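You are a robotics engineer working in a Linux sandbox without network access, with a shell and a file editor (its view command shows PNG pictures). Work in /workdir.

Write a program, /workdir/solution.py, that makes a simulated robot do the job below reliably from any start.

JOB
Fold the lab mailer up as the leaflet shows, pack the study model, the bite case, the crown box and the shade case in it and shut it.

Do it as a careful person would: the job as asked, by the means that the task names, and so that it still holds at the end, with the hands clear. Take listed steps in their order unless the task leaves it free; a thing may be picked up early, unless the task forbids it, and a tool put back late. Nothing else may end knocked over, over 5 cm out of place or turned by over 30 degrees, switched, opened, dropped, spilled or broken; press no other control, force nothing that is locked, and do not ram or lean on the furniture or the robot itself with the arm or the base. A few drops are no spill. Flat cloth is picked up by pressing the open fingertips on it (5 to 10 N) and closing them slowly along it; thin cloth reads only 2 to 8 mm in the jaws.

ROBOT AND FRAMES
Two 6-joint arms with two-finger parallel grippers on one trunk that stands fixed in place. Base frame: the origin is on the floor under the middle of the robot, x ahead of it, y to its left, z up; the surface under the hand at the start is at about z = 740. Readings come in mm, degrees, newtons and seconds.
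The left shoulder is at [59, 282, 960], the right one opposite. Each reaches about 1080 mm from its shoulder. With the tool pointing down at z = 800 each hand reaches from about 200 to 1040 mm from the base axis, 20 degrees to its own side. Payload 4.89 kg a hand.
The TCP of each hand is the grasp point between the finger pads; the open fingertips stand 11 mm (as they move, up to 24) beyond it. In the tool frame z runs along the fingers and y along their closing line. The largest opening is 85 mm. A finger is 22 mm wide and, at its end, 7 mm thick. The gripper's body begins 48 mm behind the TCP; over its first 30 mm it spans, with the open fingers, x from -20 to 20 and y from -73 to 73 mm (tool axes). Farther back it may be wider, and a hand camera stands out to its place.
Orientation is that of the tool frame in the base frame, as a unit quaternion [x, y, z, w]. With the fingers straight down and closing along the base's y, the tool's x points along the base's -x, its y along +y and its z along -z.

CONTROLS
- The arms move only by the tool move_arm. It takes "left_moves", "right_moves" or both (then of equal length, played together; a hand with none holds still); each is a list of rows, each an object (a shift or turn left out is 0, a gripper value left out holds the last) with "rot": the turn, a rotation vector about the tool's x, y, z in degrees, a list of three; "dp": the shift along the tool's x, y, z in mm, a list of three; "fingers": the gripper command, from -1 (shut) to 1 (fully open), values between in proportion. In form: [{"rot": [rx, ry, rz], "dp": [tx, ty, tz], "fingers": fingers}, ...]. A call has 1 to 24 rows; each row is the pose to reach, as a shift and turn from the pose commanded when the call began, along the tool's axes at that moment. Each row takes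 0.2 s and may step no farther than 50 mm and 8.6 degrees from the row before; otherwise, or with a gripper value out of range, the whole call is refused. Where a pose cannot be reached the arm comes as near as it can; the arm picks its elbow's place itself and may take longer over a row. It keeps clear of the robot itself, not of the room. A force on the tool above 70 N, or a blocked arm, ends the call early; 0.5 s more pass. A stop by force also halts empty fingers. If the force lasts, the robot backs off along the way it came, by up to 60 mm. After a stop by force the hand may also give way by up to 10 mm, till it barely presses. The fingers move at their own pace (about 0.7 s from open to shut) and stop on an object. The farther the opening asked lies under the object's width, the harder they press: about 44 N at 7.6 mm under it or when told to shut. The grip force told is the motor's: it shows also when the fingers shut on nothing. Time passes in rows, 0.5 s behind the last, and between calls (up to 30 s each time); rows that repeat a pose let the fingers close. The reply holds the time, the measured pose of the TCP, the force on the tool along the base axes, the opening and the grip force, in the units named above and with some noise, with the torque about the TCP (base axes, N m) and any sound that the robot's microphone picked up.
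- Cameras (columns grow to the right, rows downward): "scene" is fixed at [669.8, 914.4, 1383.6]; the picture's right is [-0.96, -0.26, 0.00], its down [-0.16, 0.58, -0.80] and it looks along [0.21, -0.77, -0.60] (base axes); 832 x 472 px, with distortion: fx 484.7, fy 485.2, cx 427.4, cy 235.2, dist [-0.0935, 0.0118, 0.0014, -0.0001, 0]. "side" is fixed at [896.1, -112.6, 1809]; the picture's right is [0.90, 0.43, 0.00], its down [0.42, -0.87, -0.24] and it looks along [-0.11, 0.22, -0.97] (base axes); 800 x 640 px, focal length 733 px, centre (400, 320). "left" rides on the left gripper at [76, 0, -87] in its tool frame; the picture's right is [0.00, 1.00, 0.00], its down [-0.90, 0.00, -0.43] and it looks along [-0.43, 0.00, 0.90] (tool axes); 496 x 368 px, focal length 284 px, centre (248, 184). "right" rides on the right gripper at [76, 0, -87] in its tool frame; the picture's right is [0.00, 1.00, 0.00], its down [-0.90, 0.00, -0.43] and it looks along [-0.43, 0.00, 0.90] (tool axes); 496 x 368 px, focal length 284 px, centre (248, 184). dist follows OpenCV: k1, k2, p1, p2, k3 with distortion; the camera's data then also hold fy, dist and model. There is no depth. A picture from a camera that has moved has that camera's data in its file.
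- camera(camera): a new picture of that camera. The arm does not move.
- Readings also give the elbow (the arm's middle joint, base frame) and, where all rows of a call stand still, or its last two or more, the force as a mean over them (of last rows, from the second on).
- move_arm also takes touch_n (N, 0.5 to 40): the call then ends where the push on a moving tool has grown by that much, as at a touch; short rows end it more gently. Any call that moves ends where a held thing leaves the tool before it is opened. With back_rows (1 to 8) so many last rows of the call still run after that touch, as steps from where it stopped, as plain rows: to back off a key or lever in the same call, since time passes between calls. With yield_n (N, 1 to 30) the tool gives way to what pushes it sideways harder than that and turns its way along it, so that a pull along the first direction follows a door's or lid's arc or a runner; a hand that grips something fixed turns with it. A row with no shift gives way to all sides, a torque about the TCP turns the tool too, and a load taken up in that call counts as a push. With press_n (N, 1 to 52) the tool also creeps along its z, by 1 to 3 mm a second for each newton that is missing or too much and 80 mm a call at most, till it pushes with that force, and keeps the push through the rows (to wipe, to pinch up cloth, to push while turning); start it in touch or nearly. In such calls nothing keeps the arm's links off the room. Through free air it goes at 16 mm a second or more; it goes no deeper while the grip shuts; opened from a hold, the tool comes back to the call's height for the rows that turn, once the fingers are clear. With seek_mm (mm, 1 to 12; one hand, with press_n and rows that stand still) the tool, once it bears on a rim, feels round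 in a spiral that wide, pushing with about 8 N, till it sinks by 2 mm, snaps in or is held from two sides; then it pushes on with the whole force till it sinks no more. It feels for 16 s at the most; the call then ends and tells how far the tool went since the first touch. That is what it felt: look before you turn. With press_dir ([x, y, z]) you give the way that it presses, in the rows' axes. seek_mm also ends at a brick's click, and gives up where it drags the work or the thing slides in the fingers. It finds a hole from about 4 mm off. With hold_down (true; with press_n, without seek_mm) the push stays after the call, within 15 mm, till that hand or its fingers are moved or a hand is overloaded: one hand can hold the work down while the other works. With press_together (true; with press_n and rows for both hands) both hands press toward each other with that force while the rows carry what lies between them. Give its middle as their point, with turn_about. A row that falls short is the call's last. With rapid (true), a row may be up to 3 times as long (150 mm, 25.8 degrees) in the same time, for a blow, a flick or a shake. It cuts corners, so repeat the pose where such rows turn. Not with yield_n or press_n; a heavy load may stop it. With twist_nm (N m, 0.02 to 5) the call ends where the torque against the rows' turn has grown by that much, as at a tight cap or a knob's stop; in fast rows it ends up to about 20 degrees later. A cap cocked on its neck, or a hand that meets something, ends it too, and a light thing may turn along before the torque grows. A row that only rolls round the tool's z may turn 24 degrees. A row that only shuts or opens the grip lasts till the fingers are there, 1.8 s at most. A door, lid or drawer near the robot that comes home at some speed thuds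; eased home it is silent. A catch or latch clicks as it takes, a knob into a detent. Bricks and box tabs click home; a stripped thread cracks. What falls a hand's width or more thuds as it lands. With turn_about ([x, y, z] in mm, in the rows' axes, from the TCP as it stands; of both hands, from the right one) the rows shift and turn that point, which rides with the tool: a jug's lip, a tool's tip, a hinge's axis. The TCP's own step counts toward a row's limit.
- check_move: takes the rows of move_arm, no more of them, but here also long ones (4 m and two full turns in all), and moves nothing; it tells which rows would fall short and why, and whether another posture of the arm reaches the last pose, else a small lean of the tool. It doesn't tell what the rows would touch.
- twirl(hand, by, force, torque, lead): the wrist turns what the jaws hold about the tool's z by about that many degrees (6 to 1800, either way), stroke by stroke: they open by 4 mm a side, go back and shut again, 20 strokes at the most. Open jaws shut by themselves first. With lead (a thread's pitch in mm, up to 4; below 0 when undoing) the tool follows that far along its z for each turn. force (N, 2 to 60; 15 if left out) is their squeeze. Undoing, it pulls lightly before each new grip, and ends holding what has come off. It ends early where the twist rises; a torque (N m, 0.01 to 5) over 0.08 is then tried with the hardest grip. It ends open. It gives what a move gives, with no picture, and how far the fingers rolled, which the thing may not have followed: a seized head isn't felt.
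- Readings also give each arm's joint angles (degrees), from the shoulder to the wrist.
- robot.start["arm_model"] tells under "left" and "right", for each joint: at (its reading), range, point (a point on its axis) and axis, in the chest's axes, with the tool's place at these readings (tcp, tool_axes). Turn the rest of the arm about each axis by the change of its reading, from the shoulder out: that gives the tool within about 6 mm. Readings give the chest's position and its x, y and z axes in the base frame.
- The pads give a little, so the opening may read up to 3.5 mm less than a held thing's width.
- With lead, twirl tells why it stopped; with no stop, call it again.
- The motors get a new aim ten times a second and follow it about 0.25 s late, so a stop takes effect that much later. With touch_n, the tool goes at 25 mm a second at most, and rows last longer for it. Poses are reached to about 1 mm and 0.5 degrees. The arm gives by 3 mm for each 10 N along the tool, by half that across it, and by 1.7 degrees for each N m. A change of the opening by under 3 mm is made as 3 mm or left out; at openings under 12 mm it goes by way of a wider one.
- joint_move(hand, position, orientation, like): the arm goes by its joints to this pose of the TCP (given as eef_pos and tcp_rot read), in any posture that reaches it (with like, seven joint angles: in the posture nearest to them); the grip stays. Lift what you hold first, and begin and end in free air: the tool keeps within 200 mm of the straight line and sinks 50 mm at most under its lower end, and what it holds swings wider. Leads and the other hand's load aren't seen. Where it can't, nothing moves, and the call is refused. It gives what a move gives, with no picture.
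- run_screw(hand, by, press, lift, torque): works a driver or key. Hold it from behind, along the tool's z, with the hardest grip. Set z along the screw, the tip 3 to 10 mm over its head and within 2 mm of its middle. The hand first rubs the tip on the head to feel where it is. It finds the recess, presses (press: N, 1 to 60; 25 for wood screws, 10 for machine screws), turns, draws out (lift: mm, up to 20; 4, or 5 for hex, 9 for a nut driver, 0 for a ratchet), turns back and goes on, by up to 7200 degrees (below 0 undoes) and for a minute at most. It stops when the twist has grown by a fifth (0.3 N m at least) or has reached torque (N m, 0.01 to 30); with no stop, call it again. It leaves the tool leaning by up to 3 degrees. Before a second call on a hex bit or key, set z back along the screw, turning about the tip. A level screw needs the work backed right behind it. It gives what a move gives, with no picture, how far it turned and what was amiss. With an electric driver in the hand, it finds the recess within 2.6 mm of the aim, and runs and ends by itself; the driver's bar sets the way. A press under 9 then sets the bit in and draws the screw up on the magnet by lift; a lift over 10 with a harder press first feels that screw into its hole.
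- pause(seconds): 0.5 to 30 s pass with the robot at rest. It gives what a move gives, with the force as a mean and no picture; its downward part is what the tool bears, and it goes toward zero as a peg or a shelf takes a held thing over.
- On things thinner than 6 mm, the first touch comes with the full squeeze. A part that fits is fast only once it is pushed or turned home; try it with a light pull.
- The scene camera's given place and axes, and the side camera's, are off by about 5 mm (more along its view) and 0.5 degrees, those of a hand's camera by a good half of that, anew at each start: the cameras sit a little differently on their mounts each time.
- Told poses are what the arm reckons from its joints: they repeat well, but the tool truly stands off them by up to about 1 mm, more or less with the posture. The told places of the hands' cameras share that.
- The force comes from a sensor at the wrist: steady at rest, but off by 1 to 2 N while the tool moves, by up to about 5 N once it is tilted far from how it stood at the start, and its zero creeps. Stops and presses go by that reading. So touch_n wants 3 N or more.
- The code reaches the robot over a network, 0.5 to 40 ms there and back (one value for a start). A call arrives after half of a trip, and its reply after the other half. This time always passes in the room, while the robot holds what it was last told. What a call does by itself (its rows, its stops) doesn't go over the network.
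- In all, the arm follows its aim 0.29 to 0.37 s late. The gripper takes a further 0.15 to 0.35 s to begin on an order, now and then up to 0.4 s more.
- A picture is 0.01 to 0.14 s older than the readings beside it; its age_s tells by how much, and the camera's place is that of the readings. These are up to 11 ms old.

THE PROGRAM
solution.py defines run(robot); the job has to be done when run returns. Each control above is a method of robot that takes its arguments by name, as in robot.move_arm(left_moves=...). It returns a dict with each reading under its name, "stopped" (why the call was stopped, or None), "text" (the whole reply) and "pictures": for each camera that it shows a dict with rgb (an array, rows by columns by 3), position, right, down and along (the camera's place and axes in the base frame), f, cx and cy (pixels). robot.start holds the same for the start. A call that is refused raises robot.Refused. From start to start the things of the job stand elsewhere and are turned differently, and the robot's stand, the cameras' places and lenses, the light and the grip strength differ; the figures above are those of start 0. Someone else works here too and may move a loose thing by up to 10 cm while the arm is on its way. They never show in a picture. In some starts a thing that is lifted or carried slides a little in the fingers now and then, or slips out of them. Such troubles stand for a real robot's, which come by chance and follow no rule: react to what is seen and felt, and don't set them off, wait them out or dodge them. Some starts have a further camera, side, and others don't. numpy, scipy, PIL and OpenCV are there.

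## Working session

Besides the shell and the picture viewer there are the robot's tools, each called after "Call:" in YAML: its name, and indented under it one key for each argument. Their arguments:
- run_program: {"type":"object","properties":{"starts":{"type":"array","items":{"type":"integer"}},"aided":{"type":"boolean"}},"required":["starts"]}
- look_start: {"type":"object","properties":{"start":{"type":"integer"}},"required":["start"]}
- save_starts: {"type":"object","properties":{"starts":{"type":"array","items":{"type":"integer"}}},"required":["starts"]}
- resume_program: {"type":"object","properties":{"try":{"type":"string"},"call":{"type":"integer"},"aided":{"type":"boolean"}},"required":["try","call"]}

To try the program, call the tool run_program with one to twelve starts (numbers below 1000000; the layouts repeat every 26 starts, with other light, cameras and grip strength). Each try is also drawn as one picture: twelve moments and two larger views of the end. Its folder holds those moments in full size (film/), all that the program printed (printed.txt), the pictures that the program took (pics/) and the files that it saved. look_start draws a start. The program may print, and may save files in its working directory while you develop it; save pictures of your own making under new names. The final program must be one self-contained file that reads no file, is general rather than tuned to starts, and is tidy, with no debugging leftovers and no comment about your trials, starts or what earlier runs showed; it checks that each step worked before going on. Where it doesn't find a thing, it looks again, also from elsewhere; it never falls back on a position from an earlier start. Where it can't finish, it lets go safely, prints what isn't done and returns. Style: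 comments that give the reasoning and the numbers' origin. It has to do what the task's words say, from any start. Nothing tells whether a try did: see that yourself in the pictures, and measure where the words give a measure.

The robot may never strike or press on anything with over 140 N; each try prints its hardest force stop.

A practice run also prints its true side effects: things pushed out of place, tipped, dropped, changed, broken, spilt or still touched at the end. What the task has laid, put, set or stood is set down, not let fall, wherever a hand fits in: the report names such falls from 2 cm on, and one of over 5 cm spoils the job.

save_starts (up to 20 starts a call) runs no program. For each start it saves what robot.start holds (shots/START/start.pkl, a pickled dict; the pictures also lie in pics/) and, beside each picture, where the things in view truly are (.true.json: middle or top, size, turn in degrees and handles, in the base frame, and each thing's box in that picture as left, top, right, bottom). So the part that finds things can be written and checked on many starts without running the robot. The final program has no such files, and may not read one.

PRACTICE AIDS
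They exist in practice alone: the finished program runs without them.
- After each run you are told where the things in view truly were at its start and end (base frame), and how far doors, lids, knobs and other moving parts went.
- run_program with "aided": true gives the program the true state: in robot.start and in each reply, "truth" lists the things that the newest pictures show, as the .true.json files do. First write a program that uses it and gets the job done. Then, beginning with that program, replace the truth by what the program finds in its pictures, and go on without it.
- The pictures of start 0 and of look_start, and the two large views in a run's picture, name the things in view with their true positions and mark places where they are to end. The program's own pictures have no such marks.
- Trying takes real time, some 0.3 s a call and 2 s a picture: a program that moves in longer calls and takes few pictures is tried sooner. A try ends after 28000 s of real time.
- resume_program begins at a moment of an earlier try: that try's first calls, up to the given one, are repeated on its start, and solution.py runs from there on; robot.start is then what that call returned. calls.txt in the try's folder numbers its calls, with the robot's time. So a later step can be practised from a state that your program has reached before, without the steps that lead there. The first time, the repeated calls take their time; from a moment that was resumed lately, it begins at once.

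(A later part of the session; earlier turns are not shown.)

```bash
cd /workdir && cp solution.py dev/final_054.txt && sed -n 520,1060p solution.py
```

```text
class ThingView:
    """The outline that a picture should show of a thing: its colour ends there."""

    def __init__(self, picture, state):
        thing = THINGS[state["name"]]
        self.picture, self.image = picture, picture.unlike(thing.colour)
        corners = picture.project(apply(self.frame(state), thing.shape)).astype("f4")
        hull = cv2.convexHull(corners, returnPoints=False)[:, 0]
        hull = np.append(hull, hull[0])
        way = np.append(0, np.linalg.norm(np.diff(corners[hull], axis=0), axis=1).cumsum())
        self.local = np.transpose([np.interp(np.arange(60) * way[-1] / 60, way, c) for c in thing.shape[hull].T])
        pixel = picture.project(apply(self.frame(state), self.local))
        across = unit((np.roll(pixel, 1, 0) - np.roll(pixel, -1, 0))[:, ::-1] * (1, -1) + 1e-9)
        across *= np.sign(((pixel - pixel.mean(0)) * across).sum(1, keepdims=True))
        use = picture.shows(pixel)
        use &= ~behind_card(panel_frames(state["box"]), picture.frame[:3, 3], apply(self.frame(state), self.local))
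        self.local, self.across, self.panel = self.local[use], across[use], np.zeros(use.sum(), int)

    @staticmethod
    def frame(state):
        return lying(place_of(state), state["z"])

    def pixels(self, state):
        """Blur spreads a colour over the outline by a pixel or so; swell allows for that."""
        return self.picture.project(apply(self.frame(state), self.local)) + state["swell"] * self.across

    def contrast(self, pixels):
        gap = 1.5 * self.across[:, None]
        inner, outer = sample(self.image, pixels - gap), sample(self.image, pixels + gap)
        return outer - inner - np.maximum(0, inner - 0.25)


def score(View, pictures, state, radius=1.5):
    """The share of a model's marks that the pictures confirm; few marks in view count against it."""
    return (lambda clear: clear.sum() / (len(clear) + 5))(agreement(View, pictures, state, radius)[1])


def search_thing(picture, name, z, edge, box):
    """The best match for a thing that stands at height z anywhere on the table, with its score."""
    thing, pictures, step = THINGS[name], [picture], 2
    # The card's brown cut edges would pass for orange or plaster.
    rims = CardView(picture, box)
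    for pixel in rims.pixels(box)[~rims.lit]:
        cv2.circle(picture.free, pixel.round().astype(int), 5, 0, -1)
    grid = plan_grid(step, z + thing.shape[:, 2].mean(), (edge, edge + 500), (-520, 620))
    like = np.nan_to_num(np.clip(1.3 - plan(pictures, lambda p: p.unlike(thing.colour), grid) / 0.1, 0, 1))
    # A blob of the thing's size that stands out from its surroundings.
    radius = np.sqrt(thing.size[0] * thing.size[1]) / 2 / step
    blob = cv2.GaussianBlur(like, (0, 0), 0.7 * radius) - 0.7 * cv2.GaussianBlur(like, (0, 0), 1.6 * radius)
    best = (0, None)
    for _ in range(3):
        row, column = np.unravel_index(blob.argmax(), blob.shape)
        if blob[row, column] < 0.06 or best[0] > 0.8:
            break
        cv2.circle(blob, (column, row), int(2 * radius), 0, -1)
        for yaw in range(0, thing.period, 30):
            state = dict(box=box, name=name, x=grid[row, column, 0], y=grid[row, column, 1], z=z, yaw=yaw, swell=0)
            state = fit(ThingView, pictures, state, dict(x=10, y=10, yaw=40, swell=0.4), (8, 6, 5, 4, 3, 2))
            best = max(best, (score(ThingView, pictures, state, 2), state), key=lambda pair: pair[0])
    return best


def family(name):
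    """Indices of a panel and of all that hang on it."""
    names = [name]
    for other, (parent, *_) in PANELS.items():
        names += [other] * (parent in names)
    return [NUMBER[n] for n in names]


def sweep(pictures, state, name, angles):
    """The angle of one crease at which its panels fit the pictures best."""
    def bent(angle):
        # The tuck flap stands out as its crease holds it, until the lid takes it behind the front wall.
        flap = np.interp(angle, [TUCKED, TUCKED + 1, 90], [50, 103, 88]) if name == "lid" else state["tuck flap"]
        return {**state, "tuck flap": flap, name: angle}

    def merit(guess):
        panel, clear = agreement(CardView, pictures, guess, 2)
        return (clear[np.isin(panel, family(name))] - 0.3).sum()

    return max(map(bent, angles), key=merit)


def measure_mailer(pictures, state, worked, search):
    """The mailer's place from the panels that were left alone, then the angles of the creases that
    were worked, from the base outward. With search, the place in state is not trusted."""
    steady = [i for i in NUMBER.values() if not any(i in family(name) for name in worked)]
    if search:
        state = search_card(pictures, state, steady)
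    state = fit(CardView, pictures, state, dict(x=10, y=10, yaw=4), (14, 10) * search + (8, 5, 3, 2), parts=steady)
    for name in worked:
        if name == "tuck flap" and state["lid"] > TUCKED:
            continue
        # The back wall carries the lid, whose end moves by 4 mm a degree.
        state = sweep(pictures, state, name, range(0, 125, 1 if name == "back wall" else 2))
    doubt = {name: 4 if name in worked else 0.7 for name in PANELS if state[name] > 20}
    close = fit(CardView, pictures, state, {"x": 1, "y": 1, "yaw": 0.5, "lid": 1, **doubt}, (3, 2, 2))
    # A half-open lid hides most of the steady panels, so that they may give the place several mm off.
    loose = fit(CardView, pictures, state, {"x": 5, "y": 5, "yaw": 2, "lid": 1, **doubt})
    return loose if score(CardView, pictures, loose) > score(CardView, pictures, close) + 0.08 else close


# -------------------------------------------------------------------- moving

DOWN = axes(-UP, -X)
# The upright axes of the arms' first joints (from arm_model), as x + iy.
SHOULDERS = {"left": 60 + 420j, "right": 60 - 420j}


def tip(p, R, point=(0, 0, reach(0))):
    """The tool pose that puts a point of the tool (the shut fingertips, unless told) at p."""
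    return pose(np.asarray(p, float) - R @ point, R)


def spread(p, R, opening):
    """The waypoint at which the open fingertips stand on either side of p."""
    return tip(p, R, (0, 0, reach(opening))), opening


def viewpoint(target, distance, yaw=0, pitch=0, off_axis=17):
    """The tool pose from which the camera sees the target off_axis from the fingers' direction.

    17 degrees is the middle of the part of the picture that the fingers leave free.
    """
    R = turn(UP, yaw) @ turn(-Y, pitch) @ DOWN
    return tip(target, R, (76 - distance * sin(off_axis), 0, distance * cos(off_axis) - 87))


class Rig:
    """The two arms. Poses are given in self.frame; a waypoint is a pose, an opening, or a pair of both."""

    def __init__(self, robot):
        self.robot, self.reading = robot, robot.start
        self.frame = np.eye(4)
        self.aim = {hand: self.measured(hand) for hand in HANDS}
        self.opening = {hand: self.width(hand) for hand in HANDS}
        self.cameras = {hand: Camera() for hand in HANDS}
        self.pressing = set()
        self.carrying = False
        self.clicks = 0

    def measured(self, hand):
        return pose(self.reading[hand + "_eef_pos"], Rotation.from_quat(self.reading[hand + "_tcp_rot"]).as_matrix())

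    def width(self, hand):
        return self.reading[hand + "_grip_width"]

    def holds(self, hand):
        return self.reading[hand + "_grasp_force"] > 8 and self.width(hand) > 1.5

    def at(self, hand):
        return np.linalg.inv(self.frame) @ self.aim[hand]

    def reachable(self, hand, T):
        """T, drawn toward the shoulder as far as the arm's length demands at the wrist's height."""
        wrist = apply(self.frame @ T, (0, 0, -250))
        out = complex(*wrist[:2]) - SHOULDERS[hand]
        excess = abs(out) - np.interp(wrist[2], [1020, 1150, 1250, 1350], [905, 885, 858, 812])
        back = -out / abs(out) * max(0, excess)
        return shift(T, (back.real, back.imag, 0) @ self.frame[:3, :3])

    def rows(self, hand, path):
        """A path as rows of move_arm. An opening is sent only once, as each new order may reopen the jaws."""
        start, rows = np.linalg.inv(self.aim[hand]), []
        for T, opening in path:
            step = start @ T
            rows.append({"dp": step[:3, 3].tolist(),
                         "rot": Rotation.from_matrix(step[:3, :3]).as_rotvec(degrees=True).tolist()})
            if abs(opening - self.opening[hand]) > 0.01:
                rows[-1]["fingers"] = float(np.clip(opening / 42.5 - 1, -1, 1))
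            self.aim[hand], self.opening[hand] = T, opening
        return rows

    def play(self, paths, **options):
        """Runs paths of (pose in the base frame, opening), one pair a row. Tells whether a touch ended them."""
        while all(paths.values()):
            moves = {hand + "_moves": self.rows(hand, path[:24]) for hand, path in paths.items()}
            self.reading = self.robot.move_arm(**moves, **options)
            text, why, done = self.reading["text"], self.reading["stopped"] or "", 24
            self.clicks += len(re.findall(r"heard:.*click", text))
            short = [float(n) for pair in re.findall(r"short by ([\d.]+) mm and ([\d.]+) deg", text) for n in pair]
            if why or short or "press_n" in options:
                self.aim.update({hand: self.measured(hand) for hand in paths})
            if max(short, default=0) > 8:
                raise Trouble("a pose is out of the arm's reach")
            if "as much as was asked" in why:
                return True
            if "left the tool" in why and not self.carrying:
                # Card leaves the jaws by design. The arm runs two rows behind; the rest of the path
                # goes on from there, with its openings sent anew.
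                done = max(1, int(re.search(r"row (\d+)", why)[1]) - 2)
                self.opening.update({hand: -1 for hand, path in paths.items() if path[done:]})
            elif why:
                raise Trouble(f"the arm {why}")
            paths = {hand: path[done:] for hand, path in paths.items()}
        return False

    def go(self, ways, step=40, hold=0, **options):
        """Takes each hand through its waypoints, by at most step mm and 8 degrees a row; hold rows follow at rest."""
        for hand in self.pressing & set(ways):
            # Under a press the arm has given by up to 15 mm, so its aim lies that much lower than it stands.
            self.pressing.remove(hand)
            self.play({hand: [(shift(self.aim[hand], z * UP), self.opening[hand]) for z in (6, 12, 18, 22, 22, 22)]})
            self.aim[hand] = self.measured(hand)
        ways = {hand: way if isinstance(way, list) else [way] for hand, way in ways.items()}
        paths, last = {hand: [] for hand in ways}, {hand: (self.aim[hand], self.opening[hand]) for hand in ways}
        for k in range(max(map(len, ways.values()))):
            ahead = {hand: self.complete(way[min(k, len(way) - 1)], *last[hand]) for hand, way in ways.items()}
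            n = int(max(max(apart(last[hand][0], ahead[hand][0]) / (step, 8)) for hand in ways) - 1e-6) + 1
            for hand, (T, opening) in ahead.items():
                paths[hand] += [(between(last[hand][0], T, (i + 1) / n), opening) for i in range(n)]
            last = ahead
        return self.play({hand: path + [last[hand]] * hold for hand, path in paths.items()}, **options)

    def complete(self, waypoint, T, opening):
        if isinstance(waypoint, tuple):
            return self.frame @ waypoint[0], waypoint[1]
        return (T, waypoint) if np.isscalar(waypoint) else (self.frame @ waypoint, opening)

    def feel(self, ways, step=5):
        """Goes slowly where nothing should be in the way, and stops if something is."""
        if self.go(ways, step, touch_n=8):
            raise Trouble("a finger met something on its way down")

    def press(self, hand, force, stay=True):
        """Presses straight down; with stay, until that hand is moved again."""
        if stay:
            self.pressing.add(hand)
        self.play({hand: [(self.aim[hand], self.opening[hand])] * 4}, press_n=force, hold_down=stay,
                  press_dir=(-UP @ self.aim[hand][:3, :3]).tolist())

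    def wait(self, seconds):
        self.reading = self.robot.pause(seconds=seconds)

    def picture(self, hand):
        shot = self.robot.camera(camera=hand)["pictures"][hand]
        return Picture(shot, self.cameras[hand], self.measured(hand), self.width(hand))

    def look(self, hand, T):
        """A picture with open fingers from a pose in the base frame."""
        self.go({hand: (self.reachable(hand, np.linalg.inv(self.frame) @ T), 85)}, hold=2)
        self.aim[hand] = self.measured(hand)
        return self.picture(hand)


# ------------------------------------------------- bringing the blank to the edge
# Nothing gets under flat card on a bare top, so the blank is folded where it hangs over the table's
# front edge. A finger that presses on it slips, as the table grips it just as well; so two shut
# fingertips stand on the table in opposite nooks of its outline and carry it between them.

# Where a fingertip, 13 by 22 mm at the card's height, touches both rims of a nook.
NOOKS = {"front": (147.7 + 7, -58.2 - 11), "back": (147.7 + 7, 58.2 + 11), "tuck": (82.8 + 6.5, 227 + 11)}
# Pairs of (nook, side) for the left and the right hand.
CAGES = [(("front", s), (other, -s))[::k] for other in ("back", "tuck") for s in SIDE for k in (1, -1)]
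# This pair only pushes toward the robot, but it stays on the table to the last and squares the blank up.
PUSHER = (("back", -1), ("back", 1))


def nook(name, s, play=0):
    x, y = NOOKS[name]
    return np.array([s * (x + play), y + np.sign(y) * play, 0])


def placed(places, points):
    """Points of the blank (n x 2) when it lies at the places (... x 3), as x + iy."""
    x, y, yaw = np.split(places, 3, axis=-1)
    return x + 1j * y + np.exp(1j * np.radians(yaw)) * (points[:, :2] @ (1, 1j))


def plan_route(start, goal, edge, tray):
    """A way for the blank in up to three legs, as a list of (places, cage)."""
    rim = RIM_PLACE[RIM_CREASE < 0][::7]
    tips = np.array([nook(*corner, 3) for cage in CAGES for corner in cage])
    shoulders = np.array(list(SHOULDERS.values()))

    def over(excess):
        return np.maximum(excess, 0)

    def off_tray(z):
        z = (z - complex(*tray[:2])) * np.exp(-1j * np.radians(tray[2]))
        return np.maximum(abs(z.real) - tray[3], abs(z.imag) - tray[4])

    def rate(routes):
        """Each route's cost, and its best cage for each leg."""
        places = routes[:, :-1, None] + np.diff(routes, axis=1)[:, :, None] * np.linspace(0, 1, 9)[:, None]
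        card = placed(places, rim)
        way = abs(np.diff(card, axis=2))
        # The blank goes a short way, keeps off the tray and the back of the table, where other
        # things stand, and has its weight (58 mm behind the base's middle) well on the top.
        cost = 0.1 * way.sum(2).max(-1).sum(1) + 20 * over(margin - off_tray(card).min((1, 2, 3)))
        cost += 0.1 * (way * over(card.real[:, :, 1:] - edge - 400)).sum((1, 2)).max(-1)
        cost += 20 * over(edge + 45 - placed(places, 58 * Y[None]).real.min((1, 2, 3)))
        cost += 2 * over(edge - 100 - card.real.min((1, 2, 3)))
        # The fingertips stay within reach, off the tray and clear of the other arm, and one that
        # has left the top doesn't run back against its edge.
        finger = placed(places, tips).reshape(*places.shape[:3], -1, 2)
        arm, other = finger - shoulders, finger[..., ::-1] - shoulders
        gap = abs(other - np.clip((other / arm).real, 0, 1) * arm)
        bad = over(abs(arm) - 890) + over(210 - gap) + over(35 - off_tray(finger)) + over(finger.real - edge - 390)
        back = over(np.diff(finger.real, axis=2)) * (finger.real[:, :, :-1] < edge + 18)
        leg = 10 * (bad.max(2) + back.sum(2)).sum(-1)
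        change = 60 * (1 - np.eye(len(CAGES)))
        total = leg[:, 0, :, None, None] + leg[:, 1, None, :, None] + leg[:, 2, None, None] + change[..., None] + change
        choice = np.unravel_index(total.reshape(len(routes), -1).argmin(1), total.shape[1:])
        return cost + total.min((1, 2, 3)), np.transpose(choice)

    # The two places on the way are found by a random search that narrows round the best routes.
    margin = min(25, off_tray(placed(start, rim)).min())
    random, best = np.random.default_rng(0), np.linspace(start, goal, 4)[None]
    for i in range(30):
        trials = best[random.integers(len(best), size=250)]
        trials[:, 1:3] += random.normal(size=(250, 2, 3)) * (70, 70, 35) * 0.88 ** i
        routes = np.concatenate([best, trials])
        cost, cages = rate(routes)
        best = routes[np.argsort(cost)[:20]]
    cages = cages[cost.argmin()]
    cuts = [0, *np.flatnonzero(np.diff(cages)) + 1, 3]
    return [(best[0, i:j + 1], CAGES[cages[i]]) for i, j in zip(cuts, cuts[1:])]


def carry_blank(rig, confirm, places, cage):
    """Takes the blank through the places. Here and below, confirm() is a last look before the first touch."""
    rig.frame = np.eye(4)
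    middle = lying((places[0] + places[-1]) / 2)
    # Each camera faces its own shoulder, so that the wrists keep within their range.
    turns = [axes(-UP, Y * np.sign(apply(np.linalg.inv(middle), (SHOULDERS[hand].real, SHOULDERS[hand].imag, 0))[1]
                                   - nook(*corner)[1])) for hand, corner in zip(HANDS, cage)]

    def both(*steps):
        return {hand: [(lying(place) @ tip(nook(*corner, play) + z * UP, R), 0) for place, play, z in steps]
                for hand, corner, R in zip(HANDS, cage, turns)}

    # A fingertip that floats rides up on the card; aimed 1.5 mm into the table it bears on it with 3 N.
    low, play = -1.5, 0 if cage == PUSHER else 1.5
    rig.go(both((places[0], 9, 70)), hold=2)
    confirm()
    rig.go(both((places[0], 9, 12)))
    rig.go(both((places[0], 9, low)), step=4, hold=2)
    rig.go(both((places[0], play, low)), step=4)
    for a, b in zip(places, places[1:]):
        rig.go(both(*[(p, play, low) for p in np.linspace(a, b, int(abs(b - a)[2] / 3) + 2)[1:]]), step=10)
    rig.go(both((places[-1], play, low), (places[-1], play + 4, 0), (places[-1], play + 4, 60)), step=20)


def drag_box(rig, confirm, box, goal):
    """Pinches the front wall, beside its notch, and slides the box to another place."""
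    grip = panel_frames(box)[NUMBER["front wall"]] @ tip((45, -96, 0), axes(Y, X))
    moved = lying(goal) @ np.linalg.inv(lying(place_of(box))) @ grip
    rig.frame = np.eye(4)
    rig.go({"right": (shift(grip, 90 * UP), 36)}, hold=2)
    confirm()
    rig.go({"right": shift(grip, 25 * UP)})
    rig.feel({"right": grip})
    rig.go({"right": 0}, hold=2)
    if not rig.holds("right"):
        raise Trouble("the front wall is not between the fingers")
    rig.go({"right": moved}, step=12, hold=1)
    rig.go({"right": 36}, hold=1)
    rig.go({"right": shift(rig.at("right"), 50 * UP)})


# ------------------------------------------------------------------- folding
# All of this is in the box frame. A crease springs back to 0.6 of the angle it was held at for a
# while (0.53 after a brief fold), so each panel is taken far past the place where it is to stand.
# The paths follow from the blank's measures above. The wrist's angles change along them so that
# the hand's body and its camera clear the table, the standing panels and the other hand.

# Corners of the shut fingers, seen from their tips: 22 by 9 mm at the end, with a thicker backing
# from 6.5 mm on and the links from 38 mm on.
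FINGERS = np.array([(i * x, j * y, -back) for back in range(46) for i in (1, -1) for j in (1, -1)
                    for x, y in ((11, 4.4), (7.5, np.interp(back, [0, 6.5, 8.5], [4.4, 10, 12])), (17, 13))
                    if x < 17 or back >= 38])


def hands(s):
    """The hand on side s, and the other."""
    return SIDE[s], SIDE[-s]


def from_side(s, pitch, lean=0):
    """Fingers that come from side s and point down by pitch; lean swings the wrist to the front."""
    return turn(X, lean) @ axes([-s * cos(pitch), 0, -sin(pitch)], -Y)


def from_front(pitch, yaw):
    """Fingers that come from the front and the right, with the camera hanging below the table's edge."""
    return turn(UP, yaw) @ axes([0, cos(pitch), -sin(pitch)], -UP)


def from_above(s, lean=0, tilt=0):
    """Fingers that point down and close along y; the wrist leans to the front and tilts to side s."""
    return turn(X, lean) @ axes([-s * sin(tilt), 0, -cos(tilt)], s * X)


def swing(a, flat, toward):
    """For a panel turned by a from the direction flat toward another: the way along it, and its outer normal."""
    return cos(a) * flat + sin(a) * toward, sin(a) * flat - cos(a) * toward


def ride(point, normal, outward, depth, R):
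    """The shut fingers' pose when they just touch a panel's face with their tips over a point of it.

    The panel ends depth beyond that point in the direction outward, so only that much of them counts.
    """
    corners = FINGERS @ R.T
    corners = corners[corners @ outward <= depth]
    return tip(point + normal * (HALF_CARD - (corners @ normal).min()), R)


def standing(x, y, z, R):
    """The shut fingers' pose with their tips over (x, y) and their lowest corner at z."""
    return tip([x, y, z - (FINGERS @ R[2]).min()], R)


def hold_base(rig, hand, x, y, R):
    """Holds the base down with 35 N, of which friction makes more than any crease's push."""
    T = standing(x, y, 5.5, R)
    rig.go({hand: [(shift(T, (114 - T[2, 3]) * UP), 0), shift(T, 15 * UP), T]})
    rig.press(hand, 35)


def behind_back_wall(a):
    """The left finger starts far out on the lid, where the lever is long, and ends on the wall for the over-fold."""
    along, normal = swing(a, Y, UP)
    x, lever = np.interp(a, [85, 115], [-66, -48]), np.interp(a, [20, 85, 115, 132], [188, 182, 80, 56])
    R = from_side(-1, np.interp(a, [30, 80], [37, 55]), np.interp(a, [40, 80, 115, 135], [0, -22, -10, 0]))
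    return ride([x, 56.5, HALF_CARD] + lever * along, normal, -X, 16.5, R)


def fold_back_wall(rig, confirm, edge):
    """The right hand tips the blank over the table's edge (at y = edge), so that the left gets under the lid."""
    def seesaw(a):
        lever = 102 + edge
        return tip([25, edge - lever * cos(a), 3 - lever * sin(a)], from_front(29, 22), (11, 0, 24))

    under = tip([-66, 244, 7], from_side(-1, 37))
    rig.go({"left": (shift(under, [-45, 0, 70]), 0), "right": (shift(seesaw(0), 60 * UP), 0)}, hold=2)
    confirm()
    rig.go({"left": shift(under, -45 * X), "right": shift(seesaw(0), 4 * UP)})
    rig.go({"right": [seesaw(a) for a in span(0, 13, 2)]}, hold=2)
    rig.go({"left": under}, step=15)
    rig.go({"right": [seesaw(a) for a in span(13, -7, 3)]})
    # The holder lies low and rolled to one side, to let the wall and the lid pass over it. It bears
    # 28 mm inside the table's edge, which gives it more than twice the crease's moment.
    holder = standing(-40, -1, 5.5, from_front(29, 22) @ turn(UP, 30))
    rig.go({"right": [shift(holder, [0, -30, 30]), shift(holder, 12 * UP), holder]}, step=20)
    rig.press("right", 35)
    rig.go({"left": [behind_back_wall(a) for a in [*span(14, 70, 6), *span(75, 146, 5)]]}, hold=2)
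    rig.wait(15)
    rig.go({"left": [behind_back_wall(a) for a in span(146, 70, 10)] + [shift(behind_back_wall(70), -60 * X)]})


def fold_front_wall(rig, confirm):
    def behind(a):
        along, normal = swing(a, -Y, UP)
        R = from_front(np.interp(a, [70, 135], [28, 45]), np.interp(a, [0, 40], [28, 25]))
        return ride([-24, -56.5, HALF_CARD] + 48 * along, normal, along, 13, R)

    before = shift(behind(-5), [18, -26, 0])
    rig.go({"left": (tip([-126, -80, 170], from_side(-1, 55)), 0), "right": (shift(before, 70 * UP), 0)}, hold=2)
    confirm()
    hold_base(rig, "left", 14, 12, from_side(-1, 44))
    rig.go({"right": shift(before, 25 * UP)})
    rig.feel({"right": [before, behind(-5)]})
    rig.go({"right": [behind(a) for a in span(-5, 149, 7)]}, hold=2)
    rig.wait(15)
    rig.go({"right": [behind(a) for a in span(149, 70, 12)] + [shift(behind(70), [0, -30, 40])]})


def fold_ear(rig, s, t):
    """Folds the ear on side s of the back (t = 1) or front (t = -1) wall right over, against the wall's inside."""
    upward, outside = swing(85, t * Y, UP)

    def behind(a):
        along, normal = swing(a, s * X, -outside)
        r = np.interp(a, [60, 90, 130], [42, 38, 42])
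        lean = np.interp(a, [0, 90, 170], [-15, 12, 26] if t > 0 else [15, 0, -24])
        R = from_side(s, np.interp(a, [40, 100, 170], [47, 56, 72]), lean)
        T = ride([s * 95, t * 56.5, HALF_CARD] + r * along + 13 * upward, normal, along, 53.5 - r, R)
        return shift(T, UP * max(0, standing(0, 0, 7, R)[2, 3] - T[2, 3]))

    hand, start = SIDE[s], shift(behind(0), t * 26 * Y)
    rig.go({hand: [shift(start, [s * 45, 0, 45]), shift(start, [s * 28, 0, 8]), start]})
    rig.go({hand: [behind(a) for a in [*span(0, 90, 9), *span(98, 168 if t > 0 else 163, 8)]]}, hold=3)
    rig.wait(2)
    rig.go({hand: [behind(a) for a in span(160, 70, 14)] + [shift(behind(70), [s * 40, 0, 50])]})


def fold_ears(rig, confirm, s):
    near, far = hands(s)
    rig.go({near: (tip([s * 190, -60, 130], from_side(s, 55)), 0),
            far: (tip([-s * 60, -20, 110], from_side(-s, 88, 10)), 0)}, hold=2)
    confirm()
    hold_base(rig, far, -s * 35, 5, from_side(-s, 82, 10))
    fold_ear(rig, s, 1)
    fold_ear(rig, s, -1)


def raise_walls(rig, start):
    """Folding the ears lets the walls sag, and the first side wall only rolls over ears that stand within
    9 degrees of square. Open fingertips in the dip between the left ears' rims press both walls up again.
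    The back one, which carries the lid, also needs a push from behind."""
    def on_ears(a, height, slack):
        along, normal = swing(a, Y, UP)
        _, y, z = [0, 56.5, HALF_CARD] + 48.3 * along - 44 * normal
        return spread([-99, 0, z + height], from_above(-1, 5, 12), 2 * y - 3 + slack)

    rig.go({"left": [shift(rig.at("left"), 40 * UP), on_ears(start, 40, 4), on_ears(start, 6, 4)]})
    rig.go({"left": on_ears(start, -2, 4)}, step=4, hold=1)
    rig.go({"left": [on_ears(a, np.interp(a, [70, 90], [-2, -3]), np.interp(a, [70, 90], [4, -2]))
                     for a in span(start, 90, 2)]}, hold=3)
    round_wing = [(tip([-195, -10, 130], from_side(-1, 55)), 0), shift(behind_back_wall(start - 6), -130 * X)]
    rig.go({"left": [on_ears(90, 50, 0), shift(on_ears(90, 70, 0)[0], -95 * X), *round_wing]})
    rig.go({"left": [behind_back_wall(a) for a in span(start - 6, 93, 3)]}, hold=3)
    rig.go({"left": [behind_back_wall(a) for a in span(93, start - 6, 8)] + round_wing[::-1]})


def roll_side(rig, confirm, s, box):
    """Stands a side wall up, rolls its inner half over the ears and presses it down until its tabs click."""
    near, far = hands(s)

    def under(a):
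        # The finger starts at the front, where the flap hangs over the table's edge.
        along, normal = swing(a, s * X, UP)
        r = np.interp(a, [25, 90], [114, 106])
        pitch, lean = np.interp(a, [20, 90], [35, 25]), np.interp(a, [30, 90], [0, 9])
        R = turn(UP, np.interp(a, [5, 40], [-s * 12, 0])) @ from_side(s, pitch, lean)
        return ride([s * 98.3, np.interp(a, [15, 70], [-44, 0]), HALF_CARD] + r * along, normal, along, 127 - r, R)

    def one_jaw(which, point, pitch, opening):
        """The waypoint with the tip of the inner (which = 1) or outer (-1) finger at (x, z) = point."""
        jaw = (0, which * s * opening / 2, reach(opening))
        return tip([s * point[0], 0, point[1]], from_side(s, pitch, 9), jaw), opening

    def over(b):
        along, normal = swing(b, UP, -X)
        return one_jaw(1, ([98.3, 0, 62.4] + 45 * along + 3 * normal)[::2], np.interp(b, [0, 60], [25, 48]), 52)

    def astride(z, opening, t=1):
        """The outer finger stays behind the outer wall. At t = 1 the leaning hand's palm meets the roll's top."""
```

```bash
cd /workdir && sed -n 1060,1610p solution.py
```

```text
        """The outer finger stays behind the outer wall. At t = 1 the leaning hand's palm meets the roll's top."""
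        return spread([s * (100.5 - max(opening, 11) / 2), 42 * t, z], from_side(s, 90, 9 + 30 * t), opening)

    rig.go({near: (tip([s * 190, -60, 130], from_side(s, 55)), 0),
            far: (tip([-s * 60, 0, 110], from_side(-s, 88, 14)), 0)}, hold=2)
    confirm()
    # The holder stands between the working hand's room and the far side's ears, or its roll.
    hold_base(rig, far, 2 - s * 35, 20, from_side(-s, 83, 17))
    if box[f"{near} wall top"] + box[f"{near} inner wall"] > 70:
        # A wall that is curled already, but has not caught, is gathered from above.
        rig.go({near: [one_jaw(-1, (118, z), 90, 60) for z in (130, 90)]})
        rig.feel({near: one_jaw(-1, (118, 48), 90, 60)})
    else:
        if near == "left" and box["left outer wall"] < 20:
            raise_walls(rig, min(70, box["back wall"] - 2, box["front wall"] - 2))
        beside = shift(under(-4), s * 35 * X)
        rig.go({near: [(shift(beside, 90 * UP), 0), shift(beside, 25 * UP)]})
        rig.feel({near: [beside, under(-4)]})
        rig.go({near: [under(a) for a in span(-4, 94, 6)]})
        # The jaws open without letting the wall go: the inner finger then bends the flap in, while
        # the outer one comes down behind the outer wall.
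        rig.go({near: [one_jaw(1, (100, 107.4), 25, opening) for opening in span(4, 52, 8)]}, hold=2)
        rig.go({near: [over(b) for b in span(0, 60, 7)]})
        rig.go({near: [one_jaw(-1, (100.5, 48), pitch, 52) for pitch in span(50, 90, 6)]})
    rig.go({near: [one_jaw(-1, (100.5, 48 - 18 * t), 90, 52 - 16 * t) for t in span(0, 1, 0.25)]}, step=6)
    rig.go({near: [astride(30 - 11 * t, 36 - 8 * t, t) for t in span(0, 1, 0.2)]})
    clicks = rig.clicks
    for _ in range(5):
        # The palm makes room for the rising roll, but stands still before the jaws grip it: a pull
        # on the wall would lever the base up against the holder.
        rig.go({near: [astride(min(19 + 14 * t, 26), 28 - 26 * t) for t in np.linspace(0, 1, 7)]}, hold=3)
        rig.go({near: astride(17, 6)}, step=6)
        rig.press(near, 42, stay=False)
        rig.go({near: astride(25, 6)}, step=6)
        if rig.clicks > clicks:
            break
        rig.go({near: astride(19, 28)}, hold=2)
    # A roll that has not caught would jam in half-open jaws.
    rig.go({near: 60}, hold=1)
    rig.go({near: shift(rig.at(near), 70 * UP)})
    if rig.clicks == clicks:
        raise Trouble("the side wall's tabs have not caught")


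# The top of the upright back wall, and the lengths of lid and tuck flap.
LID_CREASE, LID, TUCK = np.array([0, 56.5, 62.3]), 109.6, 55.7


def on_lid(a, along):
    """A point on the outside of the lid when it has shut by a."""
    way, normal = swing(a, UP, -Y)
    return LID_CREASE + along * way + HALF_CARD * normal


def on_tuck(a, t, along):
    """A point on the outside of the tuck flap, which is bent by t."""
    way, normal = swing(a + t, UP, -Y)
    return LID_CREASE + LID * swing(a, UP, -Y)[0] + along * way + HALF_CARD * normal


def fold_wing(rig, s):
    """Sweeps a wing in with the back finger of the open jaws and pinches it flat on the lid. Returns the way out."""
    def front_jaw(x, y, opening):
        return spread([s * x, y + opening / 2, 128], from_above(s, 0, 76), opening)

    def behind(a):
        r, gap = np.interp(a, [60, 120], [38, 42]), np.interp(a, [0, 50, 90, 120], [13.4, 6, 2, -1])
        return front_jaw(87 + r * cos(a) + HALF_CARD * sin(a), 56.5 - r * sin(a) + gap, 54)

    hand = SIDE[s]
    rig.go({hand: [front_jaw(200, -30, 54), front_jaw(200, 85, 54), front_jaw(125, 85, 54)]})
    rig.go({hand: [behind(a) for a in span(-5, 124, 8)]})
    rig.go({hand: [front_jaw(62, 22 + 31 * t, 54 - 48 * t) for t in span(0, 1, 0.2)] + [0]}, hold=3)
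    return [front_jaw(x, 22, 62) for x in (62, 120, 180)]


def fold_lid_flaps(rig, confirm, box):
    """Wings and tuck flap. One hand always pinches the lid, since the box is too light to stand a push up there."""
    R = from_above(-1)

    def behind(t):
        return spread(on_tuck(0, t, 40) + [20, -25, 0], R, 50)

    y = 56.5 - 28 * sin(box["tuck flap"])
    rig.go({"left": [spread([-130, 0, 270], R, 70), spread([20, y, 270], R, 70)],
            "right": spread([200, -40, 170], from_above(1, 0, 50), 54)}, hold=2)
    confirm()
    rig.go({"left": [tip([20, y, 185], R), tip([20, 56.5, 160], R)]})
    rig.go({"left": 0}, hold=2)
    if not rig.holds("left"):
        raise Trouble("the lid is not between the fingers")
    right_out = fold_wing(rig, 1)
    rig.go({"left": 50}, hold=1)
    rig.go({"left": spread([20, 56.5, 212], R, 50)})
    rig.go({"left": [behind(t) for t in span(0, 108, 9)]}, hold=2)
    rig.go({"left": [behind(t) for t in span(108, 48, 20)]
            + [spread([20, -10, 260], R, 50), spread([-200, -30, 240], from_above(-1, 0, 40), 54)]})
    left_out = fold_wing(rig, -1)
    rig.wait(2)
    rig.go({"left": 62, "right": 62}, hold=2)
    rig.go({"left": left_out, "right": right_out})


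def ease_lid(rig, box):
    """Bends the lid's crease so that it rests at about 30 degrees, where the jaws can span lid and tuck flap."""
    def push(a):
        along, normal = swing(a, UP, -Y)
        return ride(LID_CREASE + 92 * along, normal, along, 19, from_above(-1))

    def lift(a, offset=0):
        """The front finger's pad lies against the end of the tuck flap."""
        R = from_above(-1, np.interp(a, [0, 55], [15, 40]))
        return tip(on_tuck(a, box["tuck flap"], TUCK) + offset, R, (0, -35, reach(70) - 18)), 70

    if box["lid"] < 38:
        rig.go({"left": [push(a) for a in span(-10, 62, 6)]}, hold=2)
        way_out = [push(a) for a in span(62, 26, 12)]
    else:
        rig.go({"left": [lift(box["lid"], (0, -35, 80)), lift(box["lid"], (0, -30, 0))]})
        rig.go({"left": [lift(a) for a in span(box["lid"], 0, 5)]}, step=15, hold=3)
        way_out = [*(lift(a) for a in span(0, 40, 8)), lift(40, (0, -30, 0)), lift(40, (0, -30, 70))]
    rig.go({"left": [*way_out, spread([0, 0, 205], from_above(-1), 64)]})


def tuck_in(rig):
    """Spans lid and tuck flap, squeezes the flap in and lowers its end behind the front wall."""
    def span_both(a, t, on_flap, on_top, slack=0):
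        """Front finger on the flap and back finger on the lid, each that far from the crease between them."""
        back = on_lid(a, LID - on_top)
        across = back - on_tuck(a, t, on_flap)
        opening = np.linalg.norm(across) + slack
        lean = np.degrees(np.arctan2(across[2], across[1]))
        return spread(back - unit(across) * opening / 2, from_above(-1, lean), opening)

    # The back finger sets the lid's angle first, so that the front one lands on the flap and not before its end.
    first, opening = span_both(30, 35, 44, 16)
    rig.go({"left": [(shift(first, [0, 15, 25]), opening), first, *(span_both(37, t, 44, 16) for t in (35, 48, 60))]},
           step=10)
    # The flap must be bent before the lid passes 60 degrees, or its end lands on the front wall.
    # It lags 12 degrees behind the fingertips, which are aimed further by as much.
    rig.go({"left": [span_both(37 + 15 * k, 60 + 63 * k, 44 - 4 * k, 16 + 20 * k) for k in span(0, 1, 0.1)]}, hold=2)
    rig.go({"left": [span_both(a, 123, np.interp(a, [55, 68], [40, 28]), np.interp(a, [55, 65], [36, 40]))
                     for a in span(52, 68, 2)]}, hold=1)
    rig.go({"left": span_both(68, 123, 28, 40, 22)}, hold=1)


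def shut_lid(rig, confirm, box):
    """The right hand holds the box down by its side wall. The left tucks the flap in and presses the lid home."""
    def on_roll(x, z):
        # At this slope the fingers' upper corners clear the passing lid by 2 mm, and the forearm the table by 20.
        return tip([x, -14, z], axes([-cos(17), 0, -sin(17)], UP), (-11, 0, reach(48))), 48

    def back_jaw(a, height=0):
        R = from_above(-1, np.interp(a, [68, 86], [18, 6]))
        return spread(on_lid(a, np.interp(a, [68, 86], [70, 80])) - 31 * R[:, 1] + height * UP, R, 62)

    rig.go({"right": spread([175, 10, 150], from_side(1, 25), 48),
            "left": spread([-180, 20, 260], from_above(-1, 0, 30), 0)}, hold=2)
    confirm()
    rig.go({"right": [on_roll(150, 110), on_roll(97, 85), on_roll(97, 67)],
            "left": spread([0, 90, 240], from_above(-1), 0)})
    rig.press("right", 25)
    if box["lid"] <= TUCKED:
        ease_lid(rig, box)
        tuck_in(rig)
    else:
        rig.go({"left": [back_jaw(70, height) for height in (80, 20, 10)]})
    rig.go({"left": [back_jaw(a) for a in span(70, 87, 3)]}, hold=1)
    rig.press("left", 12, stay=False)
    rig.wait(10)
    rig.go({"left": shift(rig.at("left"), 40 * UP)}, step=6)
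    rig.go({"left": shift(rig.at("left"), [-100, 0, 100])})
    rig.go({"right": shift(rig.at("right"), [60, 0, 60])})


# ------------------------------------------------------------------- packing

FLOOR = 2 * HALF_CARD


def grasp_for(thing, seen):
    """The thing's frame, turned so that its front faces the right shoulder, and the tool's pose in it."""
    home = np.degrees(np.angle(SHOULDERS["right"] - complex(seen["x"], seen["y"])))
    spin = max(range(0, 360, min(thing.period, 180)), key=lambda a: cos(seen["yaw"] + a - 90 - home))
    z = thing.tip + 11 * sin(thing.lean)
    y = thing.grip_y * cos(spin) + (thing.face_top - z) / 2 * np.tan(np.radians(thing.lean))
    grasp, _ = spread((0, y, z), turn(X, thing.lean) @ axes(-UP, -Y), thing.size[0])
    return lying(place_of(seen) + (0, 0, spin), seen["z"]), grasp


def pick(rig, confirm, seen):
    """Grips a thing by its ends where it was seen. Returns the picture of it in the fingers."""
    thing = THINGS[seen["name"]]
    rig.frame, grasp = grasp_for(thing, seen)
    above = rig.reachable("right", shift(grasp, 110 * UP))
    rig.go({"right": [above, (shift(grasp, 45 * UP), thing.size[0] + 14)]}, hold=2)
    confirm(seen)
    rig.go({"right": shift(grasp, 30 * UP)})
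    rig.feel({"right": grasp})
    # 5 mm under the width makes 17 N: firm, yet no strain for a thin plastic case.
    rig.go({"right": thing.size[0] - 5}, hold=2)
    if not rig.holds("right") or abs(rig.width("right") - thing.size[0]) > 4:
        raise Trouble(f"the {seen['name']} is not squarely between the fingers")
    return rig.picture("right")


def has_slid(gripped, now, seen):
    """Whether a thing's top has plainly moved by over 5 mm (12 pixels) between two pictures of it in the fingers."""
    # Only fine detail is compared, as the light on the thing changes along the way.
    before, after = (np.tanh(8 * (p.raw / (cv2.GaussianBlur(p.raw, (0, 0), 3) + 5) - 1)) for p in (gripped, now))
    shape = THINGS[seen["name"]].shape
    top = apply(ThingView.frame(seen), shape[shape[:, 2] > 10] * (0.7, 0.7, 1))
    x, y, w, h = cv2.boundingRect(gripped.project(top).astype("f4"))
    match = cv2.matchTemplate(after[y - 30:y + h + 30, x - 6:x + w + 6], before[y:y + h, x:x + w], cv2.TM_CCOEFF_NORMED)
    return match.max() > 0.45 and abs(match.max(1).argmax() - 30) > 12


def set_down(rig, T):
    """Lowers the held thing until it stands, with the tool at about T, and draws the fingers off it."""
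    rig.go({"right": shift(T, 32 * UP)}, step=30)
    if not rig.go({"right": shift(T, 12 * UP)}, step=5, touch_n=4):
        rig.go({"right": shift(T, -3 * UP)}, step=2, touch_n=3)
    rig.carrying = False
    rig.go({"right": (shift(rig.at("right"), UP), rig.width("right") + 5)}, hold=2)
    out = rig.at("right") @ pose(-35 * UP)
    rig.go({"right": out}, step=10)
    rig.go({"right": rig.reachable("right", shift(out, [0, -10, 60]))})


def carry_thing(rig, confirm, seen, box):
    """Takes a thing to its spot in the box; if anything is amiss on the way, back to where it stood."""
    thing = THINGS[seen["name"]]
    source, grasp = grasp_for(thing, seen)
    x, y = thing.spot
    # The thing tilts about its inner bottom edge, so that this edge lands first and it settles by a few mm.
    pivot, tilt = -np.sign(x) * thing.size[0] / 2 * X, turn(Y, -np.sign(x) * thing.tilt)
    laid = pose((x, y, FLOOR) + pivot - tilt @ pivot, tilt) @ grasp
    # It travels low, so that a slip is no long fall, and rises over the side wall (64 mm) only at the box.
    way_in = [shift(grasp, offset) for offset in ([190, -30, 48], [175, -30, 81], [0, -15, 81])]
    gripped = pick(rig, confirm, seen)
    rig.carrying = True
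    try:
        rig.go({"right": shift(grasp, 40 * UP)}, step=15)
        rig.frame = lying(place_of(box))
        rig.go({"right": way_in}, step=30, hold=2)
        picture = rig.picture("right")
        if not rig.holds("right"):
            raise Trouble(f"the {seen['name']} has slipped out of the fingers")
        if has_slid(gripped, picture, seen) or score(CardView, [picture], box, 5) < 0.4:
            raise Trouble(f"the {seen['name']} has slid in the fingers, or the box has been moved")
        rig.go({"right": [shift(laid, [0, -10 - y, 78]), shift(laid, 60 * UP)]}, step=30)
        set_down(rig, laid)
    except Trouble:
        if rig.holds("right"):
            rig.frame = lying(place_of(box))
            if rig.at("right")[0, 3] < 175:
                rig.go({"right": way_in[::-1]}, step=30)
            rig.frame = source
            rig.go({"right": shift(grasp, 40 * UP)}, step=30)
            set_down(rig, grasp)
        raise
    finally:
        rig.carrying = False


# ------------------------------------------------------------------- the job

# Middles of the table's patches that one picture covers, for whatever isn't where it was expected.
LOOKOUTS = {"left": [(770, 230), (770, 0), (770, 460)],
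            "right": [(760, -170), (680, 40), (880, 0), (880, -330), (680, -380)]}


class Job:
    def __init__(self, robot):
        self.rig = Rig(robot)
        self.box = dict(FLAT, x=690, y=150)
        self.edge = self.tray = None
        self.doubted = None

    # ---- looking

    def clear(self):
        """Takes both hands up and out to the sides."""
        rig = self.rig
        rig.frame = lying((np.clip(self.box["x"], 580, 690), np.clip(self.box["y"], 100, 300), -90))
        low = [hand for hand in HANDS if rig.at(hand)[2, 3] < 200]
        if low:
            rig.go({hand: rig.reachable(hand, shift(rig.at(hand), 70 * UP)) for hand in low})
        rig.go({SIDE[s]: tip([s * 230, -90, 230], from_side(s, 80)) for s in SIDE})

    def study_table(self):
        """Finds the blank, the table's edge and the tray, and learns from the blank how both cameras sit."""
        rig = self.rig
        for lookout in LOOKOUTS["left"]:
            rig.go({"right": viewpoint((*LOOKOUTS["right"][0], TABLE), 400)})
            pictures = [rig.look("left", viewpoint((*lookout, TABLE), 440)), rig.picture("right")]
            self.box = search_card(pictures, FLAT)
            middle = apply(lying(place_of(self.box)), (0, 50, 0))
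            # Views with the wrist turned tell a camera's error from the blank's place.
            for offset, yaw in ((60 * Y, -70), (-40 * X, 60)):
                pictures.append(rig.look("left", viewpoint(middle + offset, 360, yaw)))
            rig.go({"left": pose((600, 400, 960), DOWN)})
            for x, y, yaw in ((780, 60, 90), (740, 40, -30)):
                pictures.append(rig.look("right", viewpoint((x, y, TABLE), 360, yaw)))
            self.box = fit(CardView, pictures, self.box, dict(x=30, y=30, yaw=10), (12, 10, 8, 5, 3, 2, 2),
                           calibrate=True)
            if min(score(CardView, [picture], self.box) for picture in pictures[2:]) > 0.6:
                break
            for camera in rig.cameras.values():
                camera.error[:] = 0
        else:
            raise Trouble("the flat mailer is nowhere to be seen")
        learn_white(pictures, self.box)
        for x, y in LOOKOUTS["right"]:
            self.edge, self.tray = find_edge(pictures), find_tray(pictures)
            if self.edge is not None and self.tray is not None:
                return
            pictures.append(rig.look("right", viewpoint((x, y, TABLE), 400, 60)))
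        raise Trouble("the tray or the table's edge is nowhere to be seen")

    def survey(self, worked=(), hand="left", perhaps=None):
        """Measures the mailer's place anew, and the creases named in worked.

        perhaps holds angles that a broken-off step may or may not have left.
        """
        state, pictures = self.box, []
        guesses = [(state, {**worked, **perhaps}), ({**state, **perhaps}, worked)] if perhaps else [(state, worked)]
        middle = apply(lying(place_of(state)), (0, 50 * (state["back wall"] < 20), 30))
        self.clear()
        for offset, distance, yaw, pitch in ((0, 380, 0, -8), (0, 390, 75 if hand == "right" else -75, 22),
                                             (60, 470, 0, 0), (-60, 470, 0, 0)):
            picture = self.rig.look(hand, viewpoint(middle + offset * Y, distance, yaw, pitch))
            pictures.append(picture)
            # All pictures together measure best; the last alone, if the mailer has been moved meanwhile.
            for these, search in ((pictures, False), (pictures, True), ([picture], True)):
                found = max((measure_mailer(these, *guess, search) for guess in guesses),
                            key=lambda measured: score(CardView, these, measured))
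                # Chance edges confirm about half of a wrong fit's marks at most.
                if score(CardView, these, found) > 0.67:
                    self.box = found
                    return
        raise Trouble("the mailer is nowhere to be seen as it should be")

    def confirm(self, seen=None):
        """Makes sure that the hovering hands see a thing, or else the mailer, where it was measured."""
        View, state, cameras = (ThingView, seen, ["right"]) if seen else (CardView, self.box, HANDS)
        # If an alarm was followed by the same measure from overhead, that outweighs these poorer views.
        doubted, self.doubted = self.doubted, None
        if doubted and same_place(state, doubted):
            return
        pictures = [self.rig.picture(hand) for hand in cameras]
        now = fit(View, pictures, state, dict(x=10, y=10), (12, 8, 5))
        if not same_place(state, now) or score(View, pictures, now, 4) < 0.57:
            self.doubted = state
            raise Trouble(f"the {state.get('name', 'mailer')} may have been moved")

    def attempt(self, act, *args):
        """Runs a step in the box frame, from the hands' rest. Tells whether it went through."""
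        self.clear()
        self.rig.frame = lying(place_of(self.box))
        try:
            act(self.rig, *args)
            return True
        except Trouble as trouble:
            print(f"Looking again: {trouble}.")
            self.let_go()
            return False

    # ---- folding

    def bring_to_edge(self):
        """Lays the blank before the left arm with its front wall and 20 mm of its base over the edge."""
        goal, legs = np.array([self.edge + 35, 260, -90]), []
        for _ in range(9):
            off = place_of(self.box) - goal
            off[2] = wrap(off[2])
            if (abs(off) < (4, 12, 2)).all():
                return
            if 155 * abs(sin(off[2])) - 2 < off[0] < 50 and (abs(off[1:]) < (25, 8)).all():
                places, cage = [goal + off, goal], PUSHER
            else:
                if not legs or (abs(legs[0][0][0] - goal - off) > (15, 15, 6)).any():
                    legs = plan_route(goal + off, goal + (24, 0, 0), self.edge, self.tray)
                places, cage = legs.pop(0)
            if self.attempt(carry_blank, self.confirm, [goal + off, *places[1:]], cage):
                self.box.update(zip(POSE, places[-1]))
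            self.survey()
        raise Trouble("the blank would not come to the table's edge")

    def move_box(self, depth, y, leeway):
        """Slides the half-made box to y, with its middle depth inside the table's edge, unless it is there."""
        goal = np.array([self.edge + depth, y, -90])
        for _ in range(4):
            if (abs(wrap(place_of(self.box) - goal, np.array([1e4, 1e4, 360]))) < leeway).all():
                return
            if self.attempt(drag_box, self.confirm, self.box, goal):
                self.box.update(zip(POSE, goal))
            self.survey()
        raise Trouble("the box would not slide to its place")

    def fold(self, prepare, act, expected, least, latches=False):
        """Does a folding step until the pictures show the creases in least at those angles or more.

        prepare puts the mailer where the step needs it; expected holds the angles that the step
        should leave. A step that latches is done only once its click has been heard.
        """
        clicks = self.rig.clicks
        for _ in range(4):
            prepare()
            through = self.attempt(act)
            caught = latches and self.rig.clicks > clicks
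            if through or caught:
                self.box.update(expected)
                self.survey(least)
            elif self.doubted:
                self.survey()
            else:
                self.survey(least, perhaps=expected)
            if caught == latches and all(self.box[name] >= angle for name, angle in least.items()):
                return
        raise Trouble("the card does not stay folded")

    def flat_at_edge(self):
        if self.box["back wall"] < 20:
            self.bring_to_edge()

    def box_at_edge(self):
        """A finger gets under a side wall only if 40 mm of it hang over the table's edge."""
        self.move_box(17, 260, (6, 40, 3))

    def box_on_table(self):
        """Here both arms reach round the box, and it stands wholly on the table."""
        self.move_box(92, 175, (30, 30, 6))

    def fold_walls(self):
        self.fold(self.flat_at_edge, lambda rig: fold_back_wall(rig, self.confirm, self.edge - self.box["x"]),
                  {"back wall": 83}, {"back wall": 76})
        self.fold(self.flat_at_edge, lambda rig: fold_front_wall(rig, self.confirm),
                  {"front wall": 84}, {"back wall": 70, "front wall": 76})

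    def fold_all_ears(self):
        for s in (1, -1):
            # An ear under 84 degrees stands in the side wall's way.
            ears = [f"{SIDE[s]} {wall} ear" for wall in ("back", "front")]
            self.fold(self.box_at_edge, lambda rig: fold_ears(rig, self.confirm, s),
                      dict.fromkeys(ears, 92), {"back wall": 60, "front wall": 60, **dict.fromkeys(ears, 85)})

    def roll_sides(self):
        for s, side in SIDE.items():
            rolled = {"back wall": 89.5, "front wall": 89.5, f"{side} back ear": 90, f"{side} front ear": 90,
                      f"{side} outer wall": 90, f"{side} wall top": 91, f"{side} inner wall": 88}
            self.fold(self.box_at_edge, lambda rig: roll_side(rig, self.confirm, s, self.box),
                      rolled, {"back wall": 80, "front wall": 80}, latches=True)

    def fold_flaps(self):
        wings = [f"{side} lid wing" for side in HANDS]
        self.fold(self.box_on_table, lambda rig: fold_lid_flaps(rig, self.confirm, self.box),
                  {"back wall": 90, "front wall": 90, "lid": 0, **dict.fromkeys(wings, 101), "tuck flap": 52},
                  {**dict.fromkeys(wings, 88), "tuck flap": 35})

    def shut(self):
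        self.fold(self.box_on_table, lambda rig: shut_lid(rig, self.confirm, self.box),
                  {"lid": 91, "tuck flap": 88}, {"lid": 87, "tuck flap": 0})

    # ---- packing

    def floor_under(self, seen):
        """The height of the box's floor, the tray's or the table, whichever a thing stands on."""
        for frame, half, height in ((place_of(self.box), (90, 56), FLOOR), (self.tray, self.tray[3:], 6)):
            if (abs(apply(np.linalg.inv(lying(frame)), (seen["x"], seen["y"], 0))[:2]) < half).all():
                return TABLE + height
        return TABLE

    def near_box(self, seen):
        """Within 250 mm of the box's middle the hand can't come down without meeting a wall or the lid."""
        return np.hypot(seen["x"] - self.box["x"], seen["y"] - self.box["y"]) < 250

    def find(self, name, first):
        """Looks for a thing at the place first, over the tray, in the box and then all over the table."""
        self.clear()
        places = [first, self.tray[:2], place_of(self.box)[:2], *LOOKOUTS["right"]]
        # A second round from another side gets past glare and shade.
        for (yaw, pitch), (x, y) in product(((0, -8), (75, 8)), places):
            picture = self.rig.look("right", viewpoint((x, y, TABLE + 30), 380, yaw, pitch))
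            if (tray := find_tray([picture])) is not None:
                self.tray = tray
            quality, seen = search_thing(picture, name, TABLE + 4, self.edge, self.box)
            if quality > 0.55 and not self.near_box(seen):
                # From straight above, the measure doesn't depend on the thing's height.
                outward = np.degrees(np.angle(complex(seen["x"], seen["y"]) - SHOULDERS["right"]))
                picture = self.rig.look("right", viewpoint((seen["x"], seen["y"], TABLE), 236, outward - 90, -8, 8))
                quality, seen = search_thing(picture, name, self.floor_under(seen), self.edge, self.box)
            # Another thing of a like colour confirms about half of the outline.
            if quality > 0.62:
                return seen
        raise Trouble(f"the {name} is nowhere to be seen")

    def pack(self, name):
        self.box_on_table()
        seen = self.find(name, self.tray[:2])
        for _ in range(6):
            if self.near_box(seen):
                self.move_box(92, min(330, seen["y"] + 270), (30, 10, 6))
                seen = self.find(name, place_of(seen)[:2])
            through = self.attempt(carry_thing, self.confirm, seen, self.box)
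            self.survey(hand="right")
            seen = self.find(name, place_of(self.box if through else seen)[:2])
            if self.floor_under(seen) == TABLE + FLOOR:
                return
        raise Trouble(f"the {name} would not go into the box")

    # ---- the whole

    def let_go(self):
        """Opens jaws that pinch something, and draws the low hands back along their fingers."""
        rig = self.rig
        rig.frame = np.eye(4)
        for hand in HANDS:
            if rig.holds(hand):
                rig.go({hand: min(85, rig.width(hand) + (10 if rig.width(hand) > 30 else 50))}, hold=1)
            if rig.at(hand)[2, 3] < TABLE + 200:
                rig.go({hand: rig.reachable(hand, rig.at(hand) @ pose(-30 * UP))}, step=10)

    def steps(self):
        return [("find the mailer and the tray", self.study_table),
                ("fold up the back and front walls", self.fold_walls),
                ("fold in the ears", self.fold_all_ears),
                ("raise and roll the side walls", self.roll_sides),
                *[(f"pack the {name}", lambda name=name: self.pack(name)) for name in THINGS],
                ("fold the lid's wings and tuck flap", self.fold_flaps),
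                ("shut the lid", self.shut)]


def run(robot):
    job = Job(robot)
    steps = job.steps()
    try:
        while steps:
            steps[0][1]()
            steps.pop(0)
        job.clear()
        print("The mailer is folded, packed and shut.")
    except Exception as trouble:
        # Whatever stops the job, the hands must not stay on the work.
        print(f"Giving up: {trouble}. Not done: {'; '.join(title for title, _ in steps)}.")
        try:
            job.let_go()
            job.clear()
        except (Trouble, robot.Refused) as trouble:
            print(f"The hands could not be cleared: {trouble}.")
```

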